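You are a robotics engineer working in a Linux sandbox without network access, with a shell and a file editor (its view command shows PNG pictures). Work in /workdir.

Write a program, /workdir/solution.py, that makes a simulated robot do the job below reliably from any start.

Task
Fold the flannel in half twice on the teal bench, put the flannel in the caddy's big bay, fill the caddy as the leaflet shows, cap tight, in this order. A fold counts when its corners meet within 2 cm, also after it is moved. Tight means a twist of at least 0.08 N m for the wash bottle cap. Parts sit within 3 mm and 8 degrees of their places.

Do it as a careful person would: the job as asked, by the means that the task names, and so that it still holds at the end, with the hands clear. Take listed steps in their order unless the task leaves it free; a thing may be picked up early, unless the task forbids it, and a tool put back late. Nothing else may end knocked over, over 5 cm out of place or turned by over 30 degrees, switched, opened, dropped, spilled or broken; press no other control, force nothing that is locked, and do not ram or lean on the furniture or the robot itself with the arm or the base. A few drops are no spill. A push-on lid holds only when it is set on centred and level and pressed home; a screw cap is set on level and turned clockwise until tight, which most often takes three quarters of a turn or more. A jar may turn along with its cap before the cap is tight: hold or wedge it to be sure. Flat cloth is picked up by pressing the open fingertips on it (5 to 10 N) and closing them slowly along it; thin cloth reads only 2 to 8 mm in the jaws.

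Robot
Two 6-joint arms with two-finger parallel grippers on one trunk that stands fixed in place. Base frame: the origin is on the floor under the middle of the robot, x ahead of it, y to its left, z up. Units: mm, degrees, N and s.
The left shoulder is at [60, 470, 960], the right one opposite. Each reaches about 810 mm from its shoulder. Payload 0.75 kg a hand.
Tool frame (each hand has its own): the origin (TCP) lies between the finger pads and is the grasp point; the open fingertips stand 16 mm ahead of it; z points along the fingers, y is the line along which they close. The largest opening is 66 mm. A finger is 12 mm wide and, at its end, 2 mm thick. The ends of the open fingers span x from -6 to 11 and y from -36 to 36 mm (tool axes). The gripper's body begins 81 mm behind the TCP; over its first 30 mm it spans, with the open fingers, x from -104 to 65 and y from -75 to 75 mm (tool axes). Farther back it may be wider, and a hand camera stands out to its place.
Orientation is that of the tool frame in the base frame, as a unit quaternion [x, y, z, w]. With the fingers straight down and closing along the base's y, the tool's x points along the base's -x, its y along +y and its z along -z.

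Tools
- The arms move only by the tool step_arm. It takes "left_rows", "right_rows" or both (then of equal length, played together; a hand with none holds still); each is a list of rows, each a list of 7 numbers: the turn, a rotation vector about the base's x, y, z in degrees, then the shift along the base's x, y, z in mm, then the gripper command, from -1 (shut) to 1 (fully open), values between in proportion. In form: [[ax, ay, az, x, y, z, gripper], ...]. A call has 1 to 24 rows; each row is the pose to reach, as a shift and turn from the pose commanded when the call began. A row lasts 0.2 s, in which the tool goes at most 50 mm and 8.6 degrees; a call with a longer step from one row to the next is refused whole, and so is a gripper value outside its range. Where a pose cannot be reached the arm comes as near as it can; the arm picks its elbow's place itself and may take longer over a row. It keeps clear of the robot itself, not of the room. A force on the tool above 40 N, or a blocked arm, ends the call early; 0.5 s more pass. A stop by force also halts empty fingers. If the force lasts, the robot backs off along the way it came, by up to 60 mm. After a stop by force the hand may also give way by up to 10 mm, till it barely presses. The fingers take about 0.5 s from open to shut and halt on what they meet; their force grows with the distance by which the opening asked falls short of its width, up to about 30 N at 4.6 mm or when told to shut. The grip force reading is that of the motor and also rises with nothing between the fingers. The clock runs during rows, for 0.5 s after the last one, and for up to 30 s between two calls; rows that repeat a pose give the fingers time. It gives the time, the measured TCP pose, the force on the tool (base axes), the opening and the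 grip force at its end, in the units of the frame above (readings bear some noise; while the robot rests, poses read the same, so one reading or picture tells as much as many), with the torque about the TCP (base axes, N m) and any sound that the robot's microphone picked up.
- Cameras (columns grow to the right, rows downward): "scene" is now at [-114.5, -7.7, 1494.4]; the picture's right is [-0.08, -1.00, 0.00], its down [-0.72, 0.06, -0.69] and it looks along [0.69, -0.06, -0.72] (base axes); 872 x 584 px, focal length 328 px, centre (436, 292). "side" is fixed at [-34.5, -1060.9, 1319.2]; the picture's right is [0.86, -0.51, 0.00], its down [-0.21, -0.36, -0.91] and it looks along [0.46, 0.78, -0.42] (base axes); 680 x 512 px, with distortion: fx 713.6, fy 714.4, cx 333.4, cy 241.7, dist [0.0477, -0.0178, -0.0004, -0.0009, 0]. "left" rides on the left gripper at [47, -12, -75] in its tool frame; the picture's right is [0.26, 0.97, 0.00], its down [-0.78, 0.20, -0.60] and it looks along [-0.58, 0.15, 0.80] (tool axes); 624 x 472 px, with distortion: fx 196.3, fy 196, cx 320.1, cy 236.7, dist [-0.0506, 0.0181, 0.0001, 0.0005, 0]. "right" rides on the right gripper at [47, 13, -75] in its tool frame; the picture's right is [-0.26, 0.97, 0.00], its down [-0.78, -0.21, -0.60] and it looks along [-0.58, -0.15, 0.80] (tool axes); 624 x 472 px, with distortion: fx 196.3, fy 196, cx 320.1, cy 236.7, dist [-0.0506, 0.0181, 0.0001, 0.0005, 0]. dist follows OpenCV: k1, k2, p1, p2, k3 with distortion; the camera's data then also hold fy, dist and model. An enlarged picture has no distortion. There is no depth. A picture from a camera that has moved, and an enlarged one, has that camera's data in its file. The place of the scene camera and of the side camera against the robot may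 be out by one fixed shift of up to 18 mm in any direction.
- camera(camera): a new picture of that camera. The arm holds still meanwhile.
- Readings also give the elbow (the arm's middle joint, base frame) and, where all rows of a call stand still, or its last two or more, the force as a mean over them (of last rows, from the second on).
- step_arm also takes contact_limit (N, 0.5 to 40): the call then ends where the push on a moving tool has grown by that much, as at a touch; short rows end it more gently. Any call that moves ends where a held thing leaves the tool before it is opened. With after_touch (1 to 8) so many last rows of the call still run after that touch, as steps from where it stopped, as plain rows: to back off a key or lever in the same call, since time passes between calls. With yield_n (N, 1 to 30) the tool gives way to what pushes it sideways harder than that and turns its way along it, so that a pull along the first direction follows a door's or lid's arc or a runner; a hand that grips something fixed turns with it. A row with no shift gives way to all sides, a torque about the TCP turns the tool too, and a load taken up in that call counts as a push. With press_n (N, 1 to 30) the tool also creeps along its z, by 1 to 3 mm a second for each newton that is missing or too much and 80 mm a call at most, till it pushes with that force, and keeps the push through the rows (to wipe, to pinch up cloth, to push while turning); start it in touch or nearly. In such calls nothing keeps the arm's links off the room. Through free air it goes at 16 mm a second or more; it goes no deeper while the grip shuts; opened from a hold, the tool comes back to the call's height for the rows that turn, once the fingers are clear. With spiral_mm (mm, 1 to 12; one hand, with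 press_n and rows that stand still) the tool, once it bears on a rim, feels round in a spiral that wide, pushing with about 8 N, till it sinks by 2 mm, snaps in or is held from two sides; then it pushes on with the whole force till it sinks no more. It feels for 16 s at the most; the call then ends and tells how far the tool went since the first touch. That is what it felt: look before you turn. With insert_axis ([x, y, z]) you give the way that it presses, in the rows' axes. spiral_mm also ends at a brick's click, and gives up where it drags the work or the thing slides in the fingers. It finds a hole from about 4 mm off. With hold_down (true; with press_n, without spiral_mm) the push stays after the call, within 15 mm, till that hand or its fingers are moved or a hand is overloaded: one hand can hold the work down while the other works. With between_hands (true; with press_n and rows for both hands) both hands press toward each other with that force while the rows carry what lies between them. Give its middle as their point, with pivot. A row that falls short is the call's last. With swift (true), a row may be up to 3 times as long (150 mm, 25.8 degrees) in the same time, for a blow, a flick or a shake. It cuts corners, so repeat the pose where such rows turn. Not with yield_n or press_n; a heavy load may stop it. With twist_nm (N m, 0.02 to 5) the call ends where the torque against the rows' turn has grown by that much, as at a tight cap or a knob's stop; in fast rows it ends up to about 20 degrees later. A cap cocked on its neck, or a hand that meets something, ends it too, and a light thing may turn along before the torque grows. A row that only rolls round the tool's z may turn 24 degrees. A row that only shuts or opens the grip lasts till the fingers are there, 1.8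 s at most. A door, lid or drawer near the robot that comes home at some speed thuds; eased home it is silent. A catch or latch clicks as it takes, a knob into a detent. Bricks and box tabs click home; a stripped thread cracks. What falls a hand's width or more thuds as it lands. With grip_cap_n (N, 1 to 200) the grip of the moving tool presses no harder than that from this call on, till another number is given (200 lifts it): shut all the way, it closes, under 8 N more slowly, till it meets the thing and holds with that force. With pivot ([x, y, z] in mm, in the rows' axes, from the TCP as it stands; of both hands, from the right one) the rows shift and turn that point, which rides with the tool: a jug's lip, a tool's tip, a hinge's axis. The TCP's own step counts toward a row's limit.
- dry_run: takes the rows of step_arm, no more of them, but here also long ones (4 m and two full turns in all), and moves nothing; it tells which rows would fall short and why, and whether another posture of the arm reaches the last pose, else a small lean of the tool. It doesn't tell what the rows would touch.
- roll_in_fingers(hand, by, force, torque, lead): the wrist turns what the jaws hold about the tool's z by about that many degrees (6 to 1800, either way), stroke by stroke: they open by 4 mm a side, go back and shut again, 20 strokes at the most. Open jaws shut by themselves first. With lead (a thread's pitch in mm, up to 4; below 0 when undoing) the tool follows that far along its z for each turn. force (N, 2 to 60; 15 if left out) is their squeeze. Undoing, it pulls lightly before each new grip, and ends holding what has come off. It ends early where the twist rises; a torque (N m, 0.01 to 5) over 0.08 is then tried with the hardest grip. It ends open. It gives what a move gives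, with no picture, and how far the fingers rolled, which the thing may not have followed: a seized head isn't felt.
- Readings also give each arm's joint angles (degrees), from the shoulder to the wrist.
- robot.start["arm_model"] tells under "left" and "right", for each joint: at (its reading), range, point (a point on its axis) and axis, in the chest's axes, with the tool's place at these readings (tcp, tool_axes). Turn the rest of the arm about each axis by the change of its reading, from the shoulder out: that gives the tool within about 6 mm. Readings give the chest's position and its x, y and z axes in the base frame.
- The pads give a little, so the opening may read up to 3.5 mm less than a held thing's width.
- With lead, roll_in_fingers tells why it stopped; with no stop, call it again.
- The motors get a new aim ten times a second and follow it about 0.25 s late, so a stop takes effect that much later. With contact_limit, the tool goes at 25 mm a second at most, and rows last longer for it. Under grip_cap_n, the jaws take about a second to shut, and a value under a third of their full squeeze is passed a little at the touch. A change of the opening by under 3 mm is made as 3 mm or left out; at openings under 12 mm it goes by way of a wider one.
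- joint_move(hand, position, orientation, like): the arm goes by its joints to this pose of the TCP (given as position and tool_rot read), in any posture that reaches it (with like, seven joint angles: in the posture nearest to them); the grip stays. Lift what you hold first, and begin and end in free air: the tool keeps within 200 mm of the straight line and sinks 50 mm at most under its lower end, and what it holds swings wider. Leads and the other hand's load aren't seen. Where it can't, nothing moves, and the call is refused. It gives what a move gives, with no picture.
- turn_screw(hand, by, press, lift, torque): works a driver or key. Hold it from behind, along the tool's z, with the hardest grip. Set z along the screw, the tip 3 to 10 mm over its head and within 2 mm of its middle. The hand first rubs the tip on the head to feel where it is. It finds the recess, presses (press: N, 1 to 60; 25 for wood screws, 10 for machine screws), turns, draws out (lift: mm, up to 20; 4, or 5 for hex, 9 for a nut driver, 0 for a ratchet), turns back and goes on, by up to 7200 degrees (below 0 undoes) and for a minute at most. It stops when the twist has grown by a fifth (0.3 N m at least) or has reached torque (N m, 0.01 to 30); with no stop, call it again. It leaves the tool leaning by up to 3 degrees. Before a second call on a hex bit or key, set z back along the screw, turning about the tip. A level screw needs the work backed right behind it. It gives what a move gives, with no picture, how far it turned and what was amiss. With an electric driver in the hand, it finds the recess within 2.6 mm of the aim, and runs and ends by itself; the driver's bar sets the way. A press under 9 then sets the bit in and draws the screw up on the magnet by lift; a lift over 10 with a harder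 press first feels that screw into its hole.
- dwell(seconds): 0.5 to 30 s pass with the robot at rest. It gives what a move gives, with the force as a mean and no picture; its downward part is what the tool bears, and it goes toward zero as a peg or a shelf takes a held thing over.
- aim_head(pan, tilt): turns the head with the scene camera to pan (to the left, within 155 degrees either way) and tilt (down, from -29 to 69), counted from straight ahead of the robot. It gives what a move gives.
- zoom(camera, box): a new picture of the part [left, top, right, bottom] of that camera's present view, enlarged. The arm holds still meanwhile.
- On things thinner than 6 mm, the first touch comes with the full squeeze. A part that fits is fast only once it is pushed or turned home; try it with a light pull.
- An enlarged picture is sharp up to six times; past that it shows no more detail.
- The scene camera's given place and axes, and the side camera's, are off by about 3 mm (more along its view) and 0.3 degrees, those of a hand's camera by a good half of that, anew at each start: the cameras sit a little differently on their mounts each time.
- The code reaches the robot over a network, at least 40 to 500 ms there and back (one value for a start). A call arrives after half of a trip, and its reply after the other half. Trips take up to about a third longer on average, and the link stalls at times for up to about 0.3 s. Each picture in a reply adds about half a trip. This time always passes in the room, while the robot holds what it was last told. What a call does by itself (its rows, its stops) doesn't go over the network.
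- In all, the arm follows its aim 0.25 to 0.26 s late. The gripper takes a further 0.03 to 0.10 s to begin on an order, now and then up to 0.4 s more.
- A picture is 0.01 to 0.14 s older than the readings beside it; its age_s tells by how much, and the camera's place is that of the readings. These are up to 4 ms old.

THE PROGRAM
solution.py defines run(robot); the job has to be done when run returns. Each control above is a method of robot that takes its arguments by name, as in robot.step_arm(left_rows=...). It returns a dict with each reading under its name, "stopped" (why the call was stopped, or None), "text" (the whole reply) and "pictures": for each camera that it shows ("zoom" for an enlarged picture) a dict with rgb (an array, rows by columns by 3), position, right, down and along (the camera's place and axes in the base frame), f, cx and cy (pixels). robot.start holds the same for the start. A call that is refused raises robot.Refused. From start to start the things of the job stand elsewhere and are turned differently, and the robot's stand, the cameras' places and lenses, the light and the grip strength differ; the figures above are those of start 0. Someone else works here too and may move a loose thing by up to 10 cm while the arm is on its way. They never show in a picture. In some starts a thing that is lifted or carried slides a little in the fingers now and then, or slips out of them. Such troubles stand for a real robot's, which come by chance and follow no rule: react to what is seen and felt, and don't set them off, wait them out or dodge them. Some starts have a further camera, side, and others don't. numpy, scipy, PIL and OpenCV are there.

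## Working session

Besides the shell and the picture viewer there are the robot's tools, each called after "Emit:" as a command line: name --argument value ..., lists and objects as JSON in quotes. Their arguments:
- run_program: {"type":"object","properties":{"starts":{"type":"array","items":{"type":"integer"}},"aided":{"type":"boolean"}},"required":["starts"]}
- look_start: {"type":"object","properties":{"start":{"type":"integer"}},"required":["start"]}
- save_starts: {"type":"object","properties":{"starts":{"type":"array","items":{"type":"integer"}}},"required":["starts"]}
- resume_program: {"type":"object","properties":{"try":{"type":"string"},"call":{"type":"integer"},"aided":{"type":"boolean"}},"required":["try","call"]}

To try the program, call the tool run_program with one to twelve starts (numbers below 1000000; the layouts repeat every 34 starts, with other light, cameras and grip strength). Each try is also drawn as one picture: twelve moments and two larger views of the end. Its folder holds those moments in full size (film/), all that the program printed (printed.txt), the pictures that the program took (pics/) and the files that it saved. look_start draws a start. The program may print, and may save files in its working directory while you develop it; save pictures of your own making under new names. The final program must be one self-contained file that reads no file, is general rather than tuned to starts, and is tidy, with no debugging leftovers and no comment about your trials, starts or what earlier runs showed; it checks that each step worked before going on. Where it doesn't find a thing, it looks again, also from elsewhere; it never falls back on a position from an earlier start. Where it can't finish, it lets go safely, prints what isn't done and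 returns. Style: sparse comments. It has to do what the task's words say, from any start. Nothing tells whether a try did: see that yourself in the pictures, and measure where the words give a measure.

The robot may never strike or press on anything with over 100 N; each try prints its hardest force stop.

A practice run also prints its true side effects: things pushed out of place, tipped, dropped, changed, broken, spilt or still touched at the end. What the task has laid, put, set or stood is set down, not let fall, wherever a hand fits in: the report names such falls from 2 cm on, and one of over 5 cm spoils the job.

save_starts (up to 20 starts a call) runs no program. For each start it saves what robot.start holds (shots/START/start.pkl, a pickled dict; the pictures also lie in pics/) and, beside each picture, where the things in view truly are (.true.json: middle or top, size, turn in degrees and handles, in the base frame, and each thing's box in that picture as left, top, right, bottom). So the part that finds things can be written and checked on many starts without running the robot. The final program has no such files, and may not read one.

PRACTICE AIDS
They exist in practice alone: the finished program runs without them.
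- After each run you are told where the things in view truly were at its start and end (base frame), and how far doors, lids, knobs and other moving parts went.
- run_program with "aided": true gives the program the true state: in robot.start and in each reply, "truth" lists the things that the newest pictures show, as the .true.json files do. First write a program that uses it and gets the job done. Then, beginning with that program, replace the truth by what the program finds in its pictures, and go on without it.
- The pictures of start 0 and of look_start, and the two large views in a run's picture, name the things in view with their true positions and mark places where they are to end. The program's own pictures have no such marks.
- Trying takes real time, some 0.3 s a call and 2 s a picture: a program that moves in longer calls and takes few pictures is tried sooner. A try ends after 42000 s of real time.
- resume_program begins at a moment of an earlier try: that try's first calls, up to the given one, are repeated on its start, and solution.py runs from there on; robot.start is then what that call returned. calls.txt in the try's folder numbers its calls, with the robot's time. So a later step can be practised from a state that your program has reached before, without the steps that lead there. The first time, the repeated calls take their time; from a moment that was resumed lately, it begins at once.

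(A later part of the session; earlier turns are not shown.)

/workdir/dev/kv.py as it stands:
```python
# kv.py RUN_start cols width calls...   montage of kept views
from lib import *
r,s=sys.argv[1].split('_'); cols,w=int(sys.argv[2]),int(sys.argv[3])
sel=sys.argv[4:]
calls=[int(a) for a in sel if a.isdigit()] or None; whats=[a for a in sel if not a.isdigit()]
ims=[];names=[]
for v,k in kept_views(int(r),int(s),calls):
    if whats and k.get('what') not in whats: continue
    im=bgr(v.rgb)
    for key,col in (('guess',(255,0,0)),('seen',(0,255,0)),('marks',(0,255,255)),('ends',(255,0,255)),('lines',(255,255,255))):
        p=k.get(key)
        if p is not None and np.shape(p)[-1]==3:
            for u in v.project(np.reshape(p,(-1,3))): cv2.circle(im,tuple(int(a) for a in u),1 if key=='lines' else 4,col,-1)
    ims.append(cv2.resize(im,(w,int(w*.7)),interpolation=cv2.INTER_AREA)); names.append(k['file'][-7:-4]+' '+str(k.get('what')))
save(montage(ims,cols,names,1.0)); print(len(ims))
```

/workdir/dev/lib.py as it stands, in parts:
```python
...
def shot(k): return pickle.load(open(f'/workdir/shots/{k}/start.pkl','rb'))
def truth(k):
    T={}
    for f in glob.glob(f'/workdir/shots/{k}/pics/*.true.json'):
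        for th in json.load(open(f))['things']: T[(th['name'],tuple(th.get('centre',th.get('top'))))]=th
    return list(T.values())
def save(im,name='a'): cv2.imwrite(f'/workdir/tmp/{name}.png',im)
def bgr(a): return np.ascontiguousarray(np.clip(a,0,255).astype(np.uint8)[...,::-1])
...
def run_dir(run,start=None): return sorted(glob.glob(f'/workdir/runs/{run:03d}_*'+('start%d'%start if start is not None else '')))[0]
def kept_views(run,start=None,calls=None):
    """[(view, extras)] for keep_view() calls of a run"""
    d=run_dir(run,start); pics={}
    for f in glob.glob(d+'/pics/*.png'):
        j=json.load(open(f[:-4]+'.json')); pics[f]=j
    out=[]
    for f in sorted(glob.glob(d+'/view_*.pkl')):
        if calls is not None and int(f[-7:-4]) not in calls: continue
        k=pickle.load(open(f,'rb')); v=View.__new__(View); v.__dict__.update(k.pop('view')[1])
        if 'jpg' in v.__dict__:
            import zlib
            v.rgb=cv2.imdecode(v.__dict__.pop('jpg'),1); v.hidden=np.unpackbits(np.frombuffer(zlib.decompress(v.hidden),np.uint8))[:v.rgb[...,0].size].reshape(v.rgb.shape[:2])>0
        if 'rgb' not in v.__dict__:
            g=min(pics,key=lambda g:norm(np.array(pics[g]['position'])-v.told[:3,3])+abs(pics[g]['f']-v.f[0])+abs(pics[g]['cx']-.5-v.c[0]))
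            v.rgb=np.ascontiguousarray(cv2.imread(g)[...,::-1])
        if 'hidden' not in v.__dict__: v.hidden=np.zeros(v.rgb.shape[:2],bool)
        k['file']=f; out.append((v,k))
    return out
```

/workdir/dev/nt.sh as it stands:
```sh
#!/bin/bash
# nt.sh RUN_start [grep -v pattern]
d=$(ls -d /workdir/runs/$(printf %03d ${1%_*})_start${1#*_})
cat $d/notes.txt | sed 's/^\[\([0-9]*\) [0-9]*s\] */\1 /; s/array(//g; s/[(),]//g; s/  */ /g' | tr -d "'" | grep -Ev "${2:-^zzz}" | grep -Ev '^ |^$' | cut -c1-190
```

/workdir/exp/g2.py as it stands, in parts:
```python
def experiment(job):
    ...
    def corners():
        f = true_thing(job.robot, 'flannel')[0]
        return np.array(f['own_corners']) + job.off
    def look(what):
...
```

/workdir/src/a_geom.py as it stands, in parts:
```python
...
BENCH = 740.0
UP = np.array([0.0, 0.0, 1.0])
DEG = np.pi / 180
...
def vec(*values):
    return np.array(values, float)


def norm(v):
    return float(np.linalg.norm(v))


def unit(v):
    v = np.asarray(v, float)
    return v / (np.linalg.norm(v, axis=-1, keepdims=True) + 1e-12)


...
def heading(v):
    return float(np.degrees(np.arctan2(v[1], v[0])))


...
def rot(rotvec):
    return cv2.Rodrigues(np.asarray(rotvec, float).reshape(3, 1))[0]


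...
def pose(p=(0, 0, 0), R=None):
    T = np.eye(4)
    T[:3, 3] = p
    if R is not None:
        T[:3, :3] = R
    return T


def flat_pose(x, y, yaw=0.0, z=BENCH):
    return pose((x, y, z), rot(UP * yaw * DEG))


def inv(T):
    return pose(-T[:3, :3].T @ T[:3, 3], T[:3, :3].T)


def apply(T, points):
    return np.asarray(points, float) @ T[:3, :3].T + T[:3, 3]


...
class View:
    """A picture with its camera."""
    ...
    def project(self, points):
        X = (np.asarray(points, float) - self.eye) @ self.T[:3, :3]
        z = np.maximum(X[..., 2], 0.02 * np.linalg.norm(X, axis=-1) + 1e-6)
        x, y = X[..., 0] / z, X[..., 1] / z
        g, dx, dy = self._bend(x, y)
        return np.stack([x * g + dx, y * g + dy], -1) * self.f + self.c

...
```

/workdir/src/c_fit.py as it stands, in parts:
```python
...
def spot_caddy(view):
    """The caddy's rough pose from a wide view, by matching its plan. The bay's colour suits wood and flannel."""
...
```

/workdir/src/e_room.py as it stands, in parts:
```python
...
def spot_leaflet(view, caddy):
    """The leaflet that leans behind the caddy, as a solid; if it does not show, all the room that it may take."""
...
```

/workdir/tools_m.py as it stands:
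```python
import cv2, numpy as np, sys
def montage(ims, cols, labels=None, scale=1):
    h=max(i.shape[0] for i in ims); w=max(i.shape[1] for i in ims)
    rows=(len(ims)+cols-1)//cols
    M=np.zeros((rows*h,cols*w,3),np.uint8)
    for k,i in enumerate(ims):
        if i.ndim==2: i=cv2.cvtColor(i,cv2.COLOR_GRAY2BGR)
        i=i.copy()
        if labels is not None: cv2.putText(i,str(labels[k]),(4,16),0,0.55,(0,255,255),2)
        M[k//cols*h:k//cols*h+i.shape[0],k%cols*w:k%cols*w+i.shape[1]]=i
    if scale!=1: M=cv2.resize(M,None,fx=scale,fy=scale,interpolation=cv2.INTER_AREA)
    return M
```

```bash
cd /workdir/dev; cat > x.py <<'E'
from lib import *
ims=[];names=[]
for s in range(34):
    T=truth(s); c=vec(*[t for t in T if t['name']=='record care caddy'][0]['centre'][:2],BENCH)
    v=View(shot(s)['pictures']['scene']); sc,rough=spot_caddy(v)
    v.T=pose(c)@inv(flat_pose(*rough[:2,3],0,0)@pose(UP*BENCH))@v.told
    L=spot_leaflet(v,pose(c)); F=inv(L.back); foot=apply(F,[(-90,-210,0),(-90,210,0)])
    print(s,c[:2],round(sc,2),(rough[:2,3]-c[:2]).round(),foot[:,:2].round().tolist(),(foot[:,0]-c[0]).round(), round(heading(F[:3,1])-90))
    im=bgr(v.rgb); cv2.polylines(im,[v.project(apply(F,[(-90,-210,0),(-90,210,0),(-90,210,297),(-90,-210,297)])).astype(np.int32)],True,(0,0,255),1)
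    ims.append(im[20:300,230:630]); names.append(str(s))
save(montage(ims[:20],5,names[:20],0.8))
E
python x.py | cut -c1-600
```

```text
0 [435. -70.] 0.73 [  5. -12.] [[654.0, -199.0], [661.0, 221.0]] [219. 226.] -1
1 [435. -20.] 0.77 [5. 2.] [[717.0, -168.0], [645.0, 246.0]] [282. 210.] 10
2 [ 435. -120.] 0.74 [9. 2.] [[694.0, -238.0], [672.0, 181.0]] [259. 237.] 3
3 [485. -70.] 0.78 [-1.  4.] [[758.0, -156.0], [714.0, 262.0]] [273. 229.] 6
4 [485. -70.] 0.76 [11.  0.] [[720.0, -226.0], [727.0, 194.0]] [235. 242.] -1
5 [ 535. -170.] 0.75 [5. 0.] [[786.0, -332.0], [778.0, 88.0]] [251. 243.] 1
6 [485. -70.] 0.75 [11. -8.] [[724.0, -248.0], [702.0, 171.0]] [239. 217.] 3
7 [385. -70.] 0.79 [11. -4.] [[608.0, -152.0], [594.0, 268.0]] [223. 209.] 2
8 [ 485. -170.] 0.76 [15. -8.] [[755.0, -343.0], [718.0, 76.0]] [270. 233.] 5
9 [ 435. -120.] 0.78 [  5. -10.] [[664.0, -246.0], [671.0, 174.0]] [229. 236.] -1
10 [ 435. -120.] 0.79 [13. -2.] [[707.0, -256.0], [685.0, 163.0]] [272. 250.] 3
11 [485. -70.] 0.8 [15. -4.] [[748.0, -322.0], [690.0, 94.0]] [263. 205.] 8
12 [435. -20.] 0.74 [13.  2.] [[676.0, -104.0], [625.0, 313.0]] [241. 190.] 7
13 [385. -70.] 0.78 [3. 0.] [[600.0, -206.0], [571.0, 213.0]] [215. 186.] 4
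14 [ 435. -170.] 0.61 [ 5. -4.] [[653.0, -257.0], [646.0, 163.0]] [218. 211.] 1
15 [435. -20.] 0.77 [ 9. -2.] [[687.0, -190.0], [650.0, 229.0]] [252. 215.] 5
16 [ 485. -170.] 0.76 [ 11. -12.] [[732.0, -239.0], [673.0, 177.0]] [247. 188.] 8
17 [ 435. -120.] 0.79 [13.  2.] [[677.0, -186.0], [684.0, 234.0]] [242. 249.] -1
18 [ 435. -120.] 0.77 [9. 2.] [[715.0, -348.0], [707.0, 72.0]] [280. 272.] 1
19 [ 435. -120.] 0.75 [ 9. -6.] [[658.0, -214.0], [644.0, 206.0]] [223. 209.] 2
20 [485. -70.] 0.77 [11.  0.] [[743.0, -151.0], [743.0, 269.0]] [258. 258.] 0
21 [435. -20.] 0.79 [1. 2.] [[649.0, -134.0], [715.0, 281.0]] [214. 280.] -9
22 [435. -20.] 0.79 [ 9. -2.] [[701.0, -109.0], [657.0, 309.0]] [266. 222.] 6
23 [ 435. -120.] 0.75 [ 5. -6.] [[682.0, -225.0], [623.0, 191.0]] [247. 188.] 8
24 [385. -70.] 0.79 [11.  4.] [[590.0, -119.0], [656.0, 296.0]] [205. 271.] -9
25 [ 485. -170.] 0.77 [15.  4.] [[727.0, -250.0], [749.0, 169.0]] [242. 264.] -3
26 [435. -20.] 0.78 [13. -2.] [[669.0, -194.0], [683.0, 226.0]] [234. 248.] -2
27 [ 485. -120.] 0.72 [ 7. -6.] [[676.0, -286.0], [742.0, 129.0]] [191. 257.] -9
28 [ 485. -170.] 0.63 [ 7. -4.] [[724.0, -415.0], [687.0, 4.0]] [239. 202.] 5
29 [485. -70.] 0.76 [11.  0.] [[760.0, -232.0], [702.0, 184.0]] [275. 217.] 8
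30 [ 435. -120.] 0.77 [ 9. -2.] [[623.0, -154.0], [696.0, 260.0]] [188. 261.] -10
31 [ 435. -120.] 0.75 [ 9. -2.] [[716.0, -330.0], [708.0, 90.0]] [281. 273.] 1
32 [ 435. -120.] 0.72 [ 9. -2.] [[701.0, -253.0], [672.0, 166.0]] [266. 237.] 4
33 [435. -20.] 0.8 [ 5. -2.] [[674.0, -101.0], [681.0, 319.0]] [239. 246.] -1
```

View /workdir/tmp/a.png

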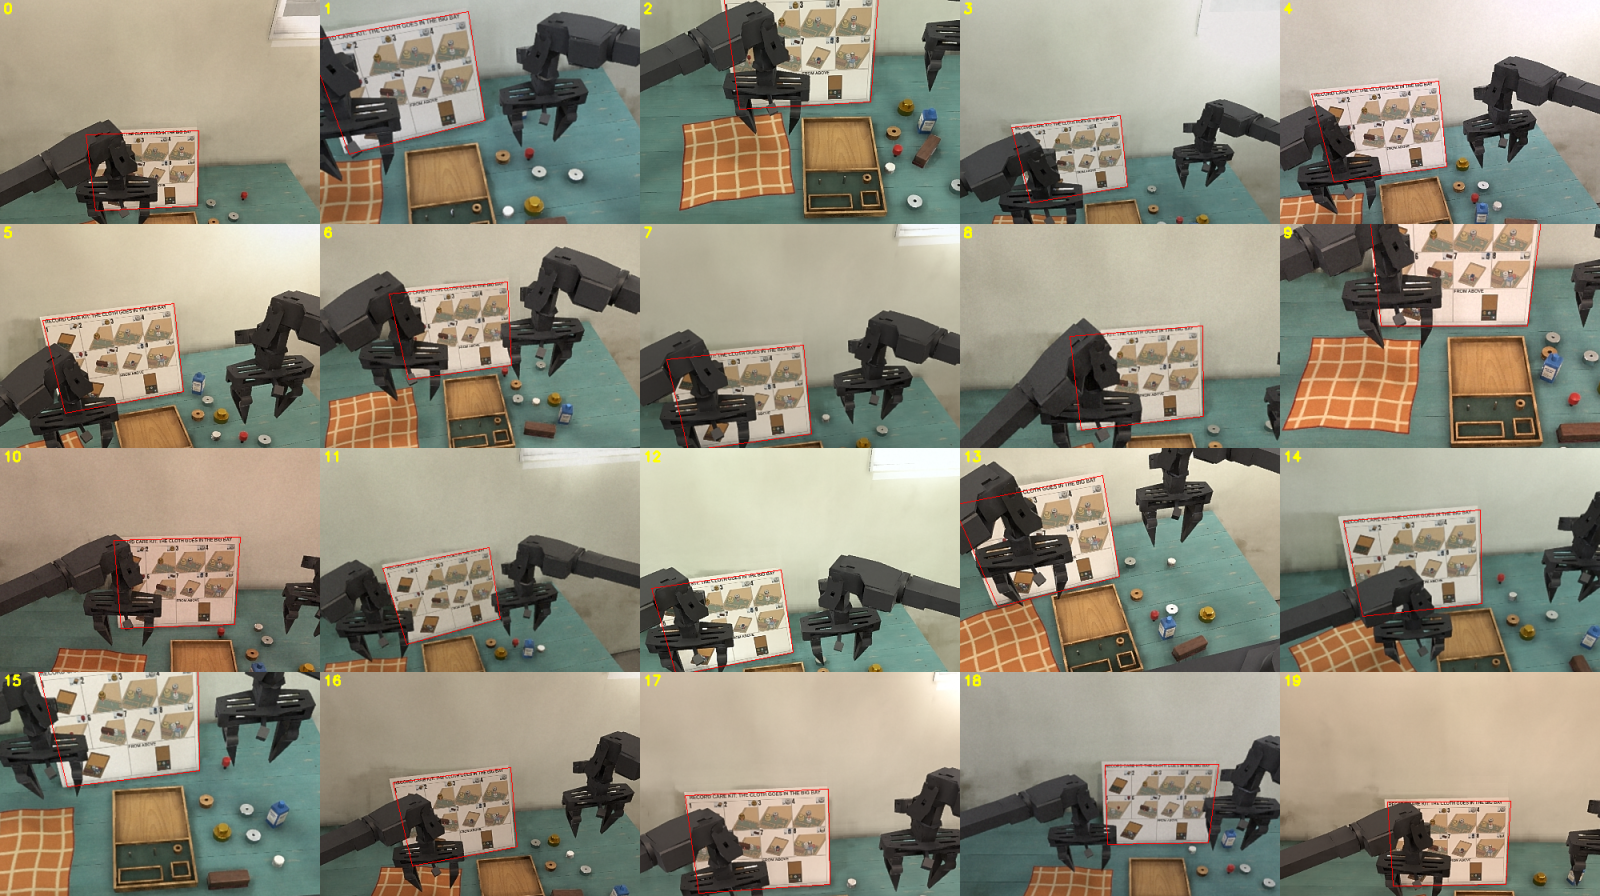

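```bash
cd /workdir; dev/nt.sh 58_13 'settle|press|tips|sight|corner' | awk '$1<=218' | cut -c1-170; cd dev; python kv.py 058_13 5 380 flannel over unrolled packet
```

```text
7 survey 0.79 0.93 921 [376.06 -67.4 752.68] [ 0.38 0.5 -0.09]
31 CHECKPOINT cal
32 outline [[215.0 347.0] [271.0 53.0] [568.0 104.0] [514.0 399.0]] [315.15 307.82] 10.19
32 TRUE flannel [[224 346 1] [281 50 1] [580 100 1] [523 397 3]] top 4.00 AB 303 DC 303 max 433
36 towed [50.13 0. 0. ] [-8.5 1.2 8.7] 0.51
40 outline [[269.0 394.0] [269.0 95.0] [571.0 92.0] [571.0 389.0]] [305. 310.] -0.38
40 TRUE flannel [[278 393 1] [279 91 1] [583 89 1] [582 387 2]] top 4.00 AB 304 DC 304 max 431
48 shut 2.70 2.70
49 pinched 2.70 2.70 []
57 TRUE over [[404 379 12] [406 81 8] [447 77 1] [444 378 2]] top 27.00 AB 41 DC 42 max 305
57 over 0.81 [[463.1 373.4] [446.9 74.5]] [[-16.7 4.2] [-1.5 0.9]] -9.10 1.96
62 TRUE over [[393 382 13] [402 88 11] [446 76 1] [444 379 3]] top 30.00 AB 52 DC 47 max 311
62 over 0.82 [[453.6 379.2] [447.8 80.0]] [[-7.3 -1.7] [-3.8 -5.2]] -5.60 -0.31
67 TRUE over [[387 382 13] [393 86 9] [449 77 1] [444 379 3]] top 26.00 AB 58 DC 57 max 311
67 over 0.83 [[450.0 379.7] [447.3 80.4]] [[-4.3 -2.2] [-1.3 -5.0]] -2.85 -0.39
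72 TRUE over [[385 382 12] [390 84 9] [449 77 1] [444 379 2]] top 26.00 AB 60 DC 60 max 312
72 over 0.84 [[449.3 379.6] [446.5 80.3]] [[-3.6 -2.0] [0.3 -4.1]] -1.72 -0.21
72 CHECKPOINT over1
77 TRUE unrolled [[437 379 17] [448 97 8] [451 78 1] [443 379 1]] top 17.00 AB 17 DC 20 max 302
85 CHECKPOINT fold1
90 outline [[309.0 377.0] [307.0 72.0] [447.0 80.0] [445.0 383.0]] [148.83 309.87] 0.91
90 TRUE flannel [[439 380 17] [448 97 8] [452 79 1] [445 379 1]] top 17.00 AB 17 DC 20 max 302
97 slid [left [-10.3 6.4 7.8] right [ 5.8 10.8 -0.9]]
98 CHECKPOINT turned
103 outline [[294.0 222.0] [314.0 75.0] [629.0 167.0] [591.0 243.0]] [330.51 148.39] 11.57
103 TRUE flannel [[596 159 40] [328 79 5] [316 75 1] [579 196 10]] top 40.00 AB 51 DC 13 max 295
110 shut 4.30 7.00
113 pinched 4.30 6.20 []
121 TRUE over [[447 82 4] [410 87 15] [411 91 9] [426 138 1]] top 32.00 AB 60 DC 7 max 60
121 over 0.72 [[454.3 233.6] [441.0 82.4]] [[-4.6 -9.0] [4.9 -1.1]] 4.78 -0.32
126 TRUE over [[449 82 5] [416 88 16] [416 91 8] [426 138 1]] top 31.00 AB 61 DC 9 max 61
126 over 0.73 [[457.7 232.9] [444.2 81.7]] [[-9.4 -5.5] [3.9 -0.4]] 3.04 0.06
126 CHECKPOINT over2
132 TRUE unrolled [[448 81 1] [452 87 15] [447 86 12] [428 133 1]] top 22.00 AB 56 DC 6 max 56
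142 CHECKPOINT fold2
147 follow 0.91 896 [-0.12 -0.04 0.26 0.01 0.04 -0.01]
147 packet 0.4947827 [[-137.0 286.0] [-136.0 148.0] [13.0 156.0] [7.0 301.0]] [159.35 151.45] 2.98 -36.74
147 TRUE packet [[449 82 1] [456 88 14] [448 86 12] [429 134 1]] top 22.00 AB 56 DC 8 max 56
153 slid [left [ 5. -0.4 0.6] right [3.5 6.7 0.4]]
165 follow 0.91 896 [ 0.01 -0. 0.25 0.01 0.04 0. ]
165 packet 0.49768022 [[-114.0 311.0] [-154.0 175.0] [-11.0 127.0] [23.0 275.0]] [157.17 153.75] -15.65 65.33
165 TRUE packet [[471 199 1] [466 209 14] [465 201 15] [426 192 1]] top 21.00 AB 46 DC 8 max 46
170 slid [left [-6.7 1.4 7.9] right [-8.4 -8.9 6. ]]
182 follow 0.91 895 [-0.01 0. 0.27 0.01 0.04 -0. ]
182 packet 0.4962468 [[-71.0 295.0] [-88.0 157.0] [64.0 139.0] [65.0 290.0]] [159.2 153.49] -4.06 64.33
182 TRUE packet [[515 215 1] [509 224 13] [508 216 14] [473 199 1]] top 25.00 AB 45 DC 8 max 45
182 CHECKPOINT beside
191 crease 3.10
208 follow 0.91 854 [-0.27 -2.01 0.17 0.02 0.03 -0.45]
208 packet 0.49375793 [[-56.0 77.0] [-72.0 -59.0] [51.0 -88.0] [101.0 59.0]] [166.26 156.26] -11.74 68.91
208 TRUE packet [[532 -7 9] [526 -13 23] [527 -27 15] [493 -5 9]] top 35.00 AB 39 DC 16 max 41
217 follow 0.91 834 [ 0.06 -0.02 0.08 0.02 0.02 0.01]
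217 packet 0.49956802 [[-59.0 80.0] [-81.0 -56.0] [54.0 -86.0] [101.0 59.0]] [163.45 159.32] -12.45 68.35
217 TRUE packet [[529 -5 9] [523 -11 24] [523 -25 15] [490 -4 9]] top 33.00 AB 39 DC 17 max 40
217 CHECKPOINT stowed
218 stock bottle 0.73 0.75 118 [ 316.59 -274.42 739.97] [0. 0.01 1. ]
218 stock velvet brush 0.92 0.81 208 [ 241.41 -318.08 740.28] [-0.01 -0. 1. ]
218 stock weight 0.78 0.66 126 [ 346.64 -419.03 739.88] [-0. 0.02 1. ]
218 stock stylus brush 0.93 0.93 57 [ 376.4 -256.03 739.9 ] [-0. 0. 1.]
218 stock stand 0.97 1.00 112 [ 485.18 -232.47 739.87] [0. 0. 1.]
218 stock adapter 0.95 0.82 87 [ 393.88 -319.88 739.93] [ 0. -0. 1.]
218 stock cap 0.94 0.96 47 [ 600.74 -394.21 739.98] [ 0. -0.01 1. ]
18
```

View /workdir/tmp/a.png

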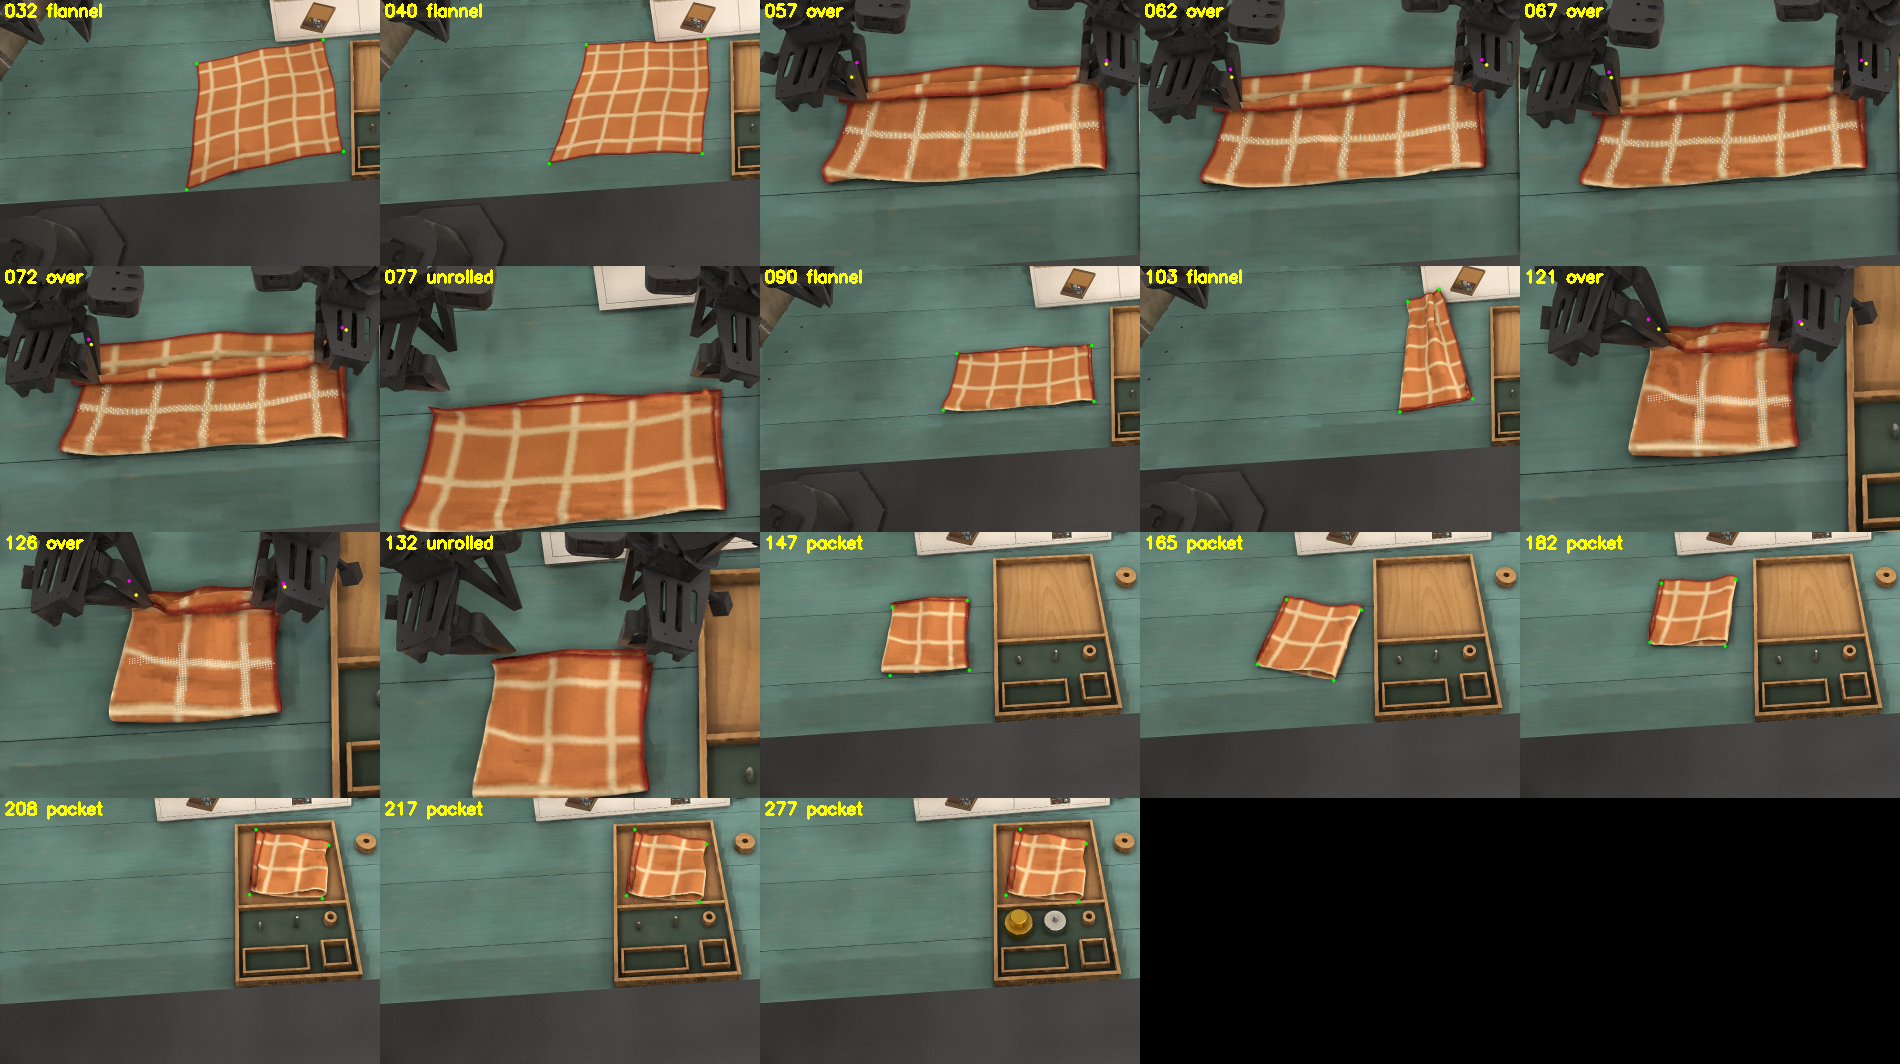

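```bash
cd /workdir/dev; cat > corners.py <<'E'
"""corners.py RUN_start ...: true corners relative to B, in the cloth's frame (p: outward along fold-1 direction, q: outward along fold-2 direction, z)"""
from lib import *
import re,ast
for spec in sys.argv[1:]:
    r,s=spec.split('_'); d=run_dir(int(r),int(s)); print('==',spec)
    for f in sorted(glob.glob(d+'/view_*.pkl')):
        k=pickle.load(open(f,'rb'))
        if k.get('what') not in ('flannel','packet','unrolled','pressed','patted','look'): continue
        t=[t for t in k.get('truth') or [] if t['name']=='flannel']
        if not t: continue
        t=t[0]; A,D,C,B=P=np.array(t['own_corners']); c=np.array(t['centre'])
        if norm(A-B)>150: continue
        if norm(B-C)>150:
            q=unit((B-C)*(1,1,0)); p=np.cross(q,UP); p*=np.sign(p@((B+C)/2-c))
            print(f[-7:-4],'%-9s'%k['what'],'A-B',np.round([(A-B)@p,(A-B)@q,A[2]-B[2]]).astype(int),' D-C',np.round([(D-C)@p,-(D-C)@q,D[2]-C[2]]).astype(int))
        else:
            e=unit((P.mean(0)-c)*(1,1,0)); p=rot(UP*-45*DEG)@e; q=rot(UP*45*DEG)@e
            F=np.array([p,q,UP]); Dm=np.linalg.norm(P[:,None]-P[None],axis=2); D2=np.linalg.norm((P[:,None]-P[None])[...,:2],axis=2)
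            print(f[-7:-4],'%-9s'%k['what'],*[n+str(np.round(F@(X-B)).astype(int)).replace('[','[ ').replace('  ',' ').ljust(15) for n,X in zip('ADC',(A,D,C))],'zB %.0f max %.0f (2d %.0f)'%(B[2]-BENCH,Dm.max(),D2.max()))
E
python corners.py 54_6 54_22 54_5 55_6 58_5 58_7
```

```text
== 54_6
072 flannel   A-B [0 0 9]  D-C [ -5 -11  14]
084 flannel   A-B [2 3 7]  D-C [ -6 -10  14]
116 packet    A[ 3 5 1]        D[ -1 17 0]      C[ 1 3 17]       zB 1 max 22 (2d 17)
125 packet    A[ 4 5 1]        D[ 1 16 0]       C[ 1 3 17]       zB 1 max 21 (2d 16)
143 pressed   A[ 3 5 1]        D[ 0 18 0]       C[ -1 10 9]      zB 1 max 18 (2d 18)
151 packet    A[ 6 1 6]        D[ 0 5 16]       C[  6 -11 13]    zB 11 max 18 (2d 17)
159 packet    A[ 6 1 1]        D[ 1 7 3]        C[  7 -11 13]    zB 9 max 21 (2d 18)
== 54_22
104 flannel   A-B [0 0 8]  D-C [-7 -4 13]
118 flannel   A-B [0 0 8]  D-C [-4  0  7]
153 packet    A[ 3 0 2]        D[ -8 5 13]      C[ 4 -2 12]      zB 1 max 16 (2d 14)
163 packet    A[ 4 1 2]        D[ -8 6 13]      C[ 4 -1 13]      zB 1 max 17 (2d 14)
182 pressed   A[ 4 1 2]        D[ -6 9 13]      C[ 2 2 10]       zB 1 max 17 (2d 13)
190 packet    A[ 6 -2 4]       D[ -2 -8 22]     C[ 10 -9 18]     zB 9 max 23 (2d 14)
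199 packet    A[ 6 0 1]        D[ -3 1 14]      C[ 9 -8 14]      zB 9 max 19 (2d 15)
== 54_5
083 flannel   A-B [-9 -1 16]  D-C [ -1 -10  12]
097 flannel   A-B [-3 -1 16]  D-C [ -3 -10  13]
134 packet    A[ 8 3 5]        D[ 0 12 7]       C[ 7 2 15]       zB 1 max 17 (2d 13)
145 packet    A[ 9 3 4]        D[ -1 12 7]      C[ 7 2 14]       zB 1 max 16 (2d 12)
155 packet    A[ 8 4 4]        D[ -1 13 7]      C[ 7 2 14]       zB 1 max 16 (2d 13)
166 packet    A[ 8 4 5]        D[ 0 12 7]       C[ 7 2 14]       zB 1 max 16 (2d 12)
175 packet    A[ 7 4 5]        D[ -1 13 7]      C[ 7 2 14]       zB 1 max 16 (2d 13)
185 packet    A[ 8 3 5]        D[ 0 11 7]       C[ 7 1 14]       zB 1 max 16 (2d 12)
196 packet    A[ 8 3 5]        D[ 0 11 7]       C[ 7 2 14]       zB 1 max 16 (2d 12)
207 packet    A[ 8 4 5]        D[ 0 12 7]       C[ 7 2 14]       zB 1 max 16 (2d 12)
217 packet    A[ 8 3 5]        D[ 0 11 7]       C[ 7 2 14]       zB 1 max 16 (2d 12)
== 55_6
077 flannel   A-B [-7 -1 15]  D-C [ -4 -11  14]
089 flannel   A-B [-5  2 13]  D-C [-2 -9 13]
122 packet    A[ 5 0 1]        D[ -1 12 0]      C[ 2 1 13]       zB 1 max 17 (2d 13)
== 58_5
079 unrolled  A-B [3 4 2]  D-C [  1 -10  14]
092 flannel   A-B [7 3 1]  D-C [  2 -10  13]
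105 flannel   A-B [7 3 1]  D-C [ 4 -7  9]
167 unrolled  A[ 12 2 -1]      D[ 6 14 1]       C[ 6 2 13]       zB 2 max 17 (2d 15)
184 packet    A[ 13 2 0]       D[ 6 14 1]       C[ 7 2 13]       zB 1 max 17 (2d 15)
202 packet    A[ 13 3 0]       D[ 7 15 1]       C[ 7 4 13]       zB 1 max 17 (2d 17)
220 packet    A[ 13 3 0]       D[ 6 15 2]       C[ 7 5 12]       zB 1 max 16 (2d 16)
237 pressed   A[ 13 4 0]       D[ 6 15 0]       C[ 7 8 5]        zB 1 max 17 (2d 17)
245 packet    A[ 14 3 0]       D[ 8 16 3]       C[ 14 -7 15]     zB 9 max 27 (2d 24)
253 packet    A[ 14 3 0]       D[ 10 16 2]      C[ 14 -7 15]     zB 9 max 27 (2d 24)
483 packet    A[ 14 3 0]       D[ 9 16 2]       C[ 13 -7 15]     zB 9 max 27 (2d 24)
== 58_7
081 unrolled  A-B [-6 -1 16]  D-C [-2 -6 12]
094 flannel   A-B [-6 -2 16]  D-C [-3 -6 12]
108 flannel   A-B [ 1  7 11]  D-C [ 1 -4  9]
138 unrolled  A[ 8 5 1]        D[ 8 15 10]      C[ 7 6 13]       zB 1 max 20 (2d 17)
153 packet    A[ 8 5 2]        D[ 8 15 10]      C[ 7 6 12]       zB 1 max 20 (2d 17)
172 packet    A[ 8 5 1]        D[ 8 14 10]      C[ 8 6 12]       zB 1 max 19 (2d 16)
191 packet    A[ 7 6 2]        D[ 7 16 10]      C[ 7 7 12]       zB 1 max 20 (2d 17)
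212 pressed   A[ 7 5 1]        D[ 5 14 5]       C[ 6 5 6]        zB 1 max 16 (2d 15)
220 packet    A[ 8 3 2]        D[ 6 3 10]       C[  9 -12 11]    zB 9 max 19 (2d 16)
```

```bash
cd /workdir/dev; cat > x.py <<'E'
from lib import *
for run,lo,hi in (('058_start5',222,240),('054_start5',89,94)):
    log=pickle.load(open(f'/workdir/runs/{run}/log.pkl','rb'))
    print(log[0][3]['arm_model']['left']['range'])
    for n,name,kw,r in log:
        if lo<=n<=hi and 'left_position' in r:
            print(n,name,len(kw.get('left_rows',[])),len(kw.get('right_rows',[])),r['left_position'],r['left_joint angles'],r['left_wrist_force'],'R',r['right_position'],r['right_wrist_force'],r['right_width'],[k[:12] for k in r if 'reach' in k])
E
python x.py | cut -c1-260; grep -n "limits" ../src/*.py
```

```text
[[-175.0, 175.0], [-104.0, 70.0], [0.0, 0.0], [2.0, 178.0], [-175.0, 175.0], [-105.0, 126.0], [-175.0, 175.0]]
222 step_arm 0 21 [574.6, 97.7, 802.6] [31.2, 48.9, 0.0, 71.0, 31.3, 29.9, -48.1] [-4.9, 2.7, 1.8] R [537.0, -7.6, 811.2] [2.1, 0.8, 2.6] 41.9 []
223 step_arm 6 6 [577.6, 95.4, 773.6] [31.2, 52.7, 0.0, 70.0, 35.2, 27.0, -52.7] [-7.7, 3.4, 3.5] R [540.8, -12.1, 776.2] [-5.5, -5.3, 2.2] 41.9 []
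224 step_arm 3 3 [576.0, 95.6, 760.5] [31.2, 54.1, 0.0, 69.9, 36.5, 26.2, -54.0] [-6.0, 2.5, 7.1] R [540.1, -8.9, 764.7] [-0.6, -0.2, 3.1] 41.9 []
225 step_arm 1 1 [577.2, 95.0, 760.5] [31.2, 54.2, 0.0, 69.9, 37.1, 25.7, -54.7] [-2.6, 1.9, 5.3] R [540.2, -8.4, 764.2] [2.2, 1.7, 6.8] 41.9 []
226 step_arm 1 1 [576.9, 95.2, 760.2] [31.3, 54.2, 0.0, 69.9, 36.8, 25.8, -54.7] [-2.8, 2.7, 8.0] R [540.1, -8.8, 763.8] [-1.0, -2.4, 8.2] 41.9 []
227 step_arm 1 0 [577.3, 94.9, 760.3] [31.3, 54.3, 0.0, 69.9, 37.0, 25.6, -54.9] [0.0, 0.3, 7.7] R [540.2, -8.8, 763.9] [-1.3, -1.1, 6.8] 41.9 []
228 step_arm 1 0 [577.2, 94.9, 760.1] [31.3, 54.3, 0.0, 69.9, 37.0, 25.7, -54.9] [-2.8, 2.6, 10.3] R [540.2, -8.9, 763.8] [-0.8, -1.4, 6.8] 41.9 []
229 step_arm 0 4 [577.3, 94.9, 760.0] [31.3, 54.3, 0.0, 69.8, 37.0, 25.7, -54.9] [-3.0, 1.2, 10.6] R [536.5, -4.7, 763.7] [2.7, 2.8, 8.4] 3.1 []
230 step_arm 0 7 [577.3, 94.8, 760.1] [31.3, 54.3, 0.0, 69.8, 37.0, 25.7, -54.9] [-2.2, 1.0, 11.1] R [539.3, 10.7, 812.6] [-7.6, -9.2, 1.2] 1.9 []
231 step_arm 16 16 [579.2, -25.9, 759.7] [40.9, 69.2, 0.0, 42.2, 22.9, 26.6, -31.0] [-5.3, 5.8, 12.2] R [537.6, -127.4, 794.7] [7.5, 7.9, -3.1] 1.9 ['left hand ou']
232 step_arm 0 3 [579.1, -26.1, 759.4] [40.9, 69.2, 0.0, 42.2, 23.0, 26.5, -31.3] [1.1, 0.4, 11.0] R [544.7, -138.9, 794.6] [7.3, 3.2, -2.6] 41.9 []
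233 step_arm 0 5 [579.2, -26.1, 759.3] [40.9, 69.2, 0.0, 42.3, 23.0, 26.4, -31.3] [0.8, 1.6, 10.7] R [540.9, -135.6, 814.1] [0.0, -1.1, -4.5] 41.9 []
234 step_arm 11 11 [574.0, -16.5, 760.1] [40.7, 68.3, 0.0, 41.8, 18.6, 32.1, -28.1] [3.8, -4.2, 1.0] R [553.1, -104.5, 800.9] [-8.4, -3.7, 1.8] 41.9 []
235 step_arm 0 3 [574.1, -16.4, 760.2] [40.7, 68.3, 0.0, 41.8, 18.6, 32.1, -28.1] [3.6, -3.2, 1.8] R [555.2, -104.7, 781.8] [-7.3, -3.4, 2.2] 41.9 []
236 step_arm 0 3 [574.2, -16.3, 760.3] [40.7, 68.2, 0.0, 41.9, 18.6, 32.1, -28.1] [2.9, -3.5, 0.7] R [554.0, -103.7, 768.2] [-7.8, -4.4, 6.6] 41.9 []
238 step_arm 5 0 [574.3, -15.8, 808.1] [40.6, 62.8, 0.0, 43.4, 16.7, 35.8, -25.6] [6.2, -4.8, -3.8] R [554.0, -103.5, 767.9] [-6.7, -2.5, 5.3] 41.9 []
239 step_arm 0 15 [574.5, -15.9, 809.4] [40.6, 62.7, 0.0, 43.4, 16.7, 35.8, -25.6] [8.6, -7.0, -4.2] R [611.2, -219.8, 768.8] [-0.5, -1.0, 0.3] 41.9 []
240 step_arm 0 7 [574.6, -15.9, 809.9] [40.6, 62.6, 0.0, 43.4, 16.7, 35.8, -25.6] [8.3, -6.5, -4.3] R [613.6, -216.7, 815.0] [0.3, -0.6, -2.9] 41.9 []
[[-175.0, 175.0], [-104.0, 70.0], [0.0, 0.0], [2.0, 178.0], [-175.0, 175.0], [-105.0, 126.0], [-175.0, 175.0]]
89 step_arm 0 1 [401.5, 249.4, 759.1] [28.5, 30.4, 0.0, 110.5, 15.3, 36.4, -74.5] [-1.5, 2.2, 10.2] R [488.4, -8.2, 759.1] [3.8, 3.0, 8.5] 0.0 []
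90 step_arm 24 24 [625.2, 205.8, 759.3] [14.8, 68.8, 0.0, 38.5, 36.7, 68.2, -89.0] [-12.2, 3.3, 8.5] R [433.5, -5.4, 759.3] [8.9, 8.1, 0.6] 0.0 []
91 step_arm 13 13 [650.4, 110.7, 758.8] [23.2, 70.3, 0.0, 39.7, 44.1, 44.3, -102.2] [2.8, -1.3, 2.9] R [400.6, 1.9, 759.2] [-4.1, -8.7, 8.9] 0.0 ['left hand ou']
92 step_arm 7 7 [647.7, 110.4, 811.0] [23.2, 64.3, 0.0, 41.4, 41.2, 48.6, -96.9] [-0.4, -0.3, -2.7] R [393.3, 8.3, 808.6] [0.4, 0.5, -3.6] 0.0 []
93 step_arm 6 0 [648.5, 111.5, 915.0] [23.2, 57.1, 0.0, 35.6, 35.1, 58.3, -87.1] [8.3, -3.8, -1.8] R [393.5, 8.5, 809.2] [1.3, 0.1, -3.7] 0.0 []
94 step_arm 19 0 [325.6, 465.1, 1043.7] [-1.2, -16.9, 0.0, 110.9, 3.0, 87.0, 1.0] [5.0, -0.7, 1.0] R [393.9, 9.1, 811.1] [0.8, 1.1, -2.8] 0.0 []
../src/b_arm.py:21:        self.limits = np.radians(model["range"])[JOINTS]
```

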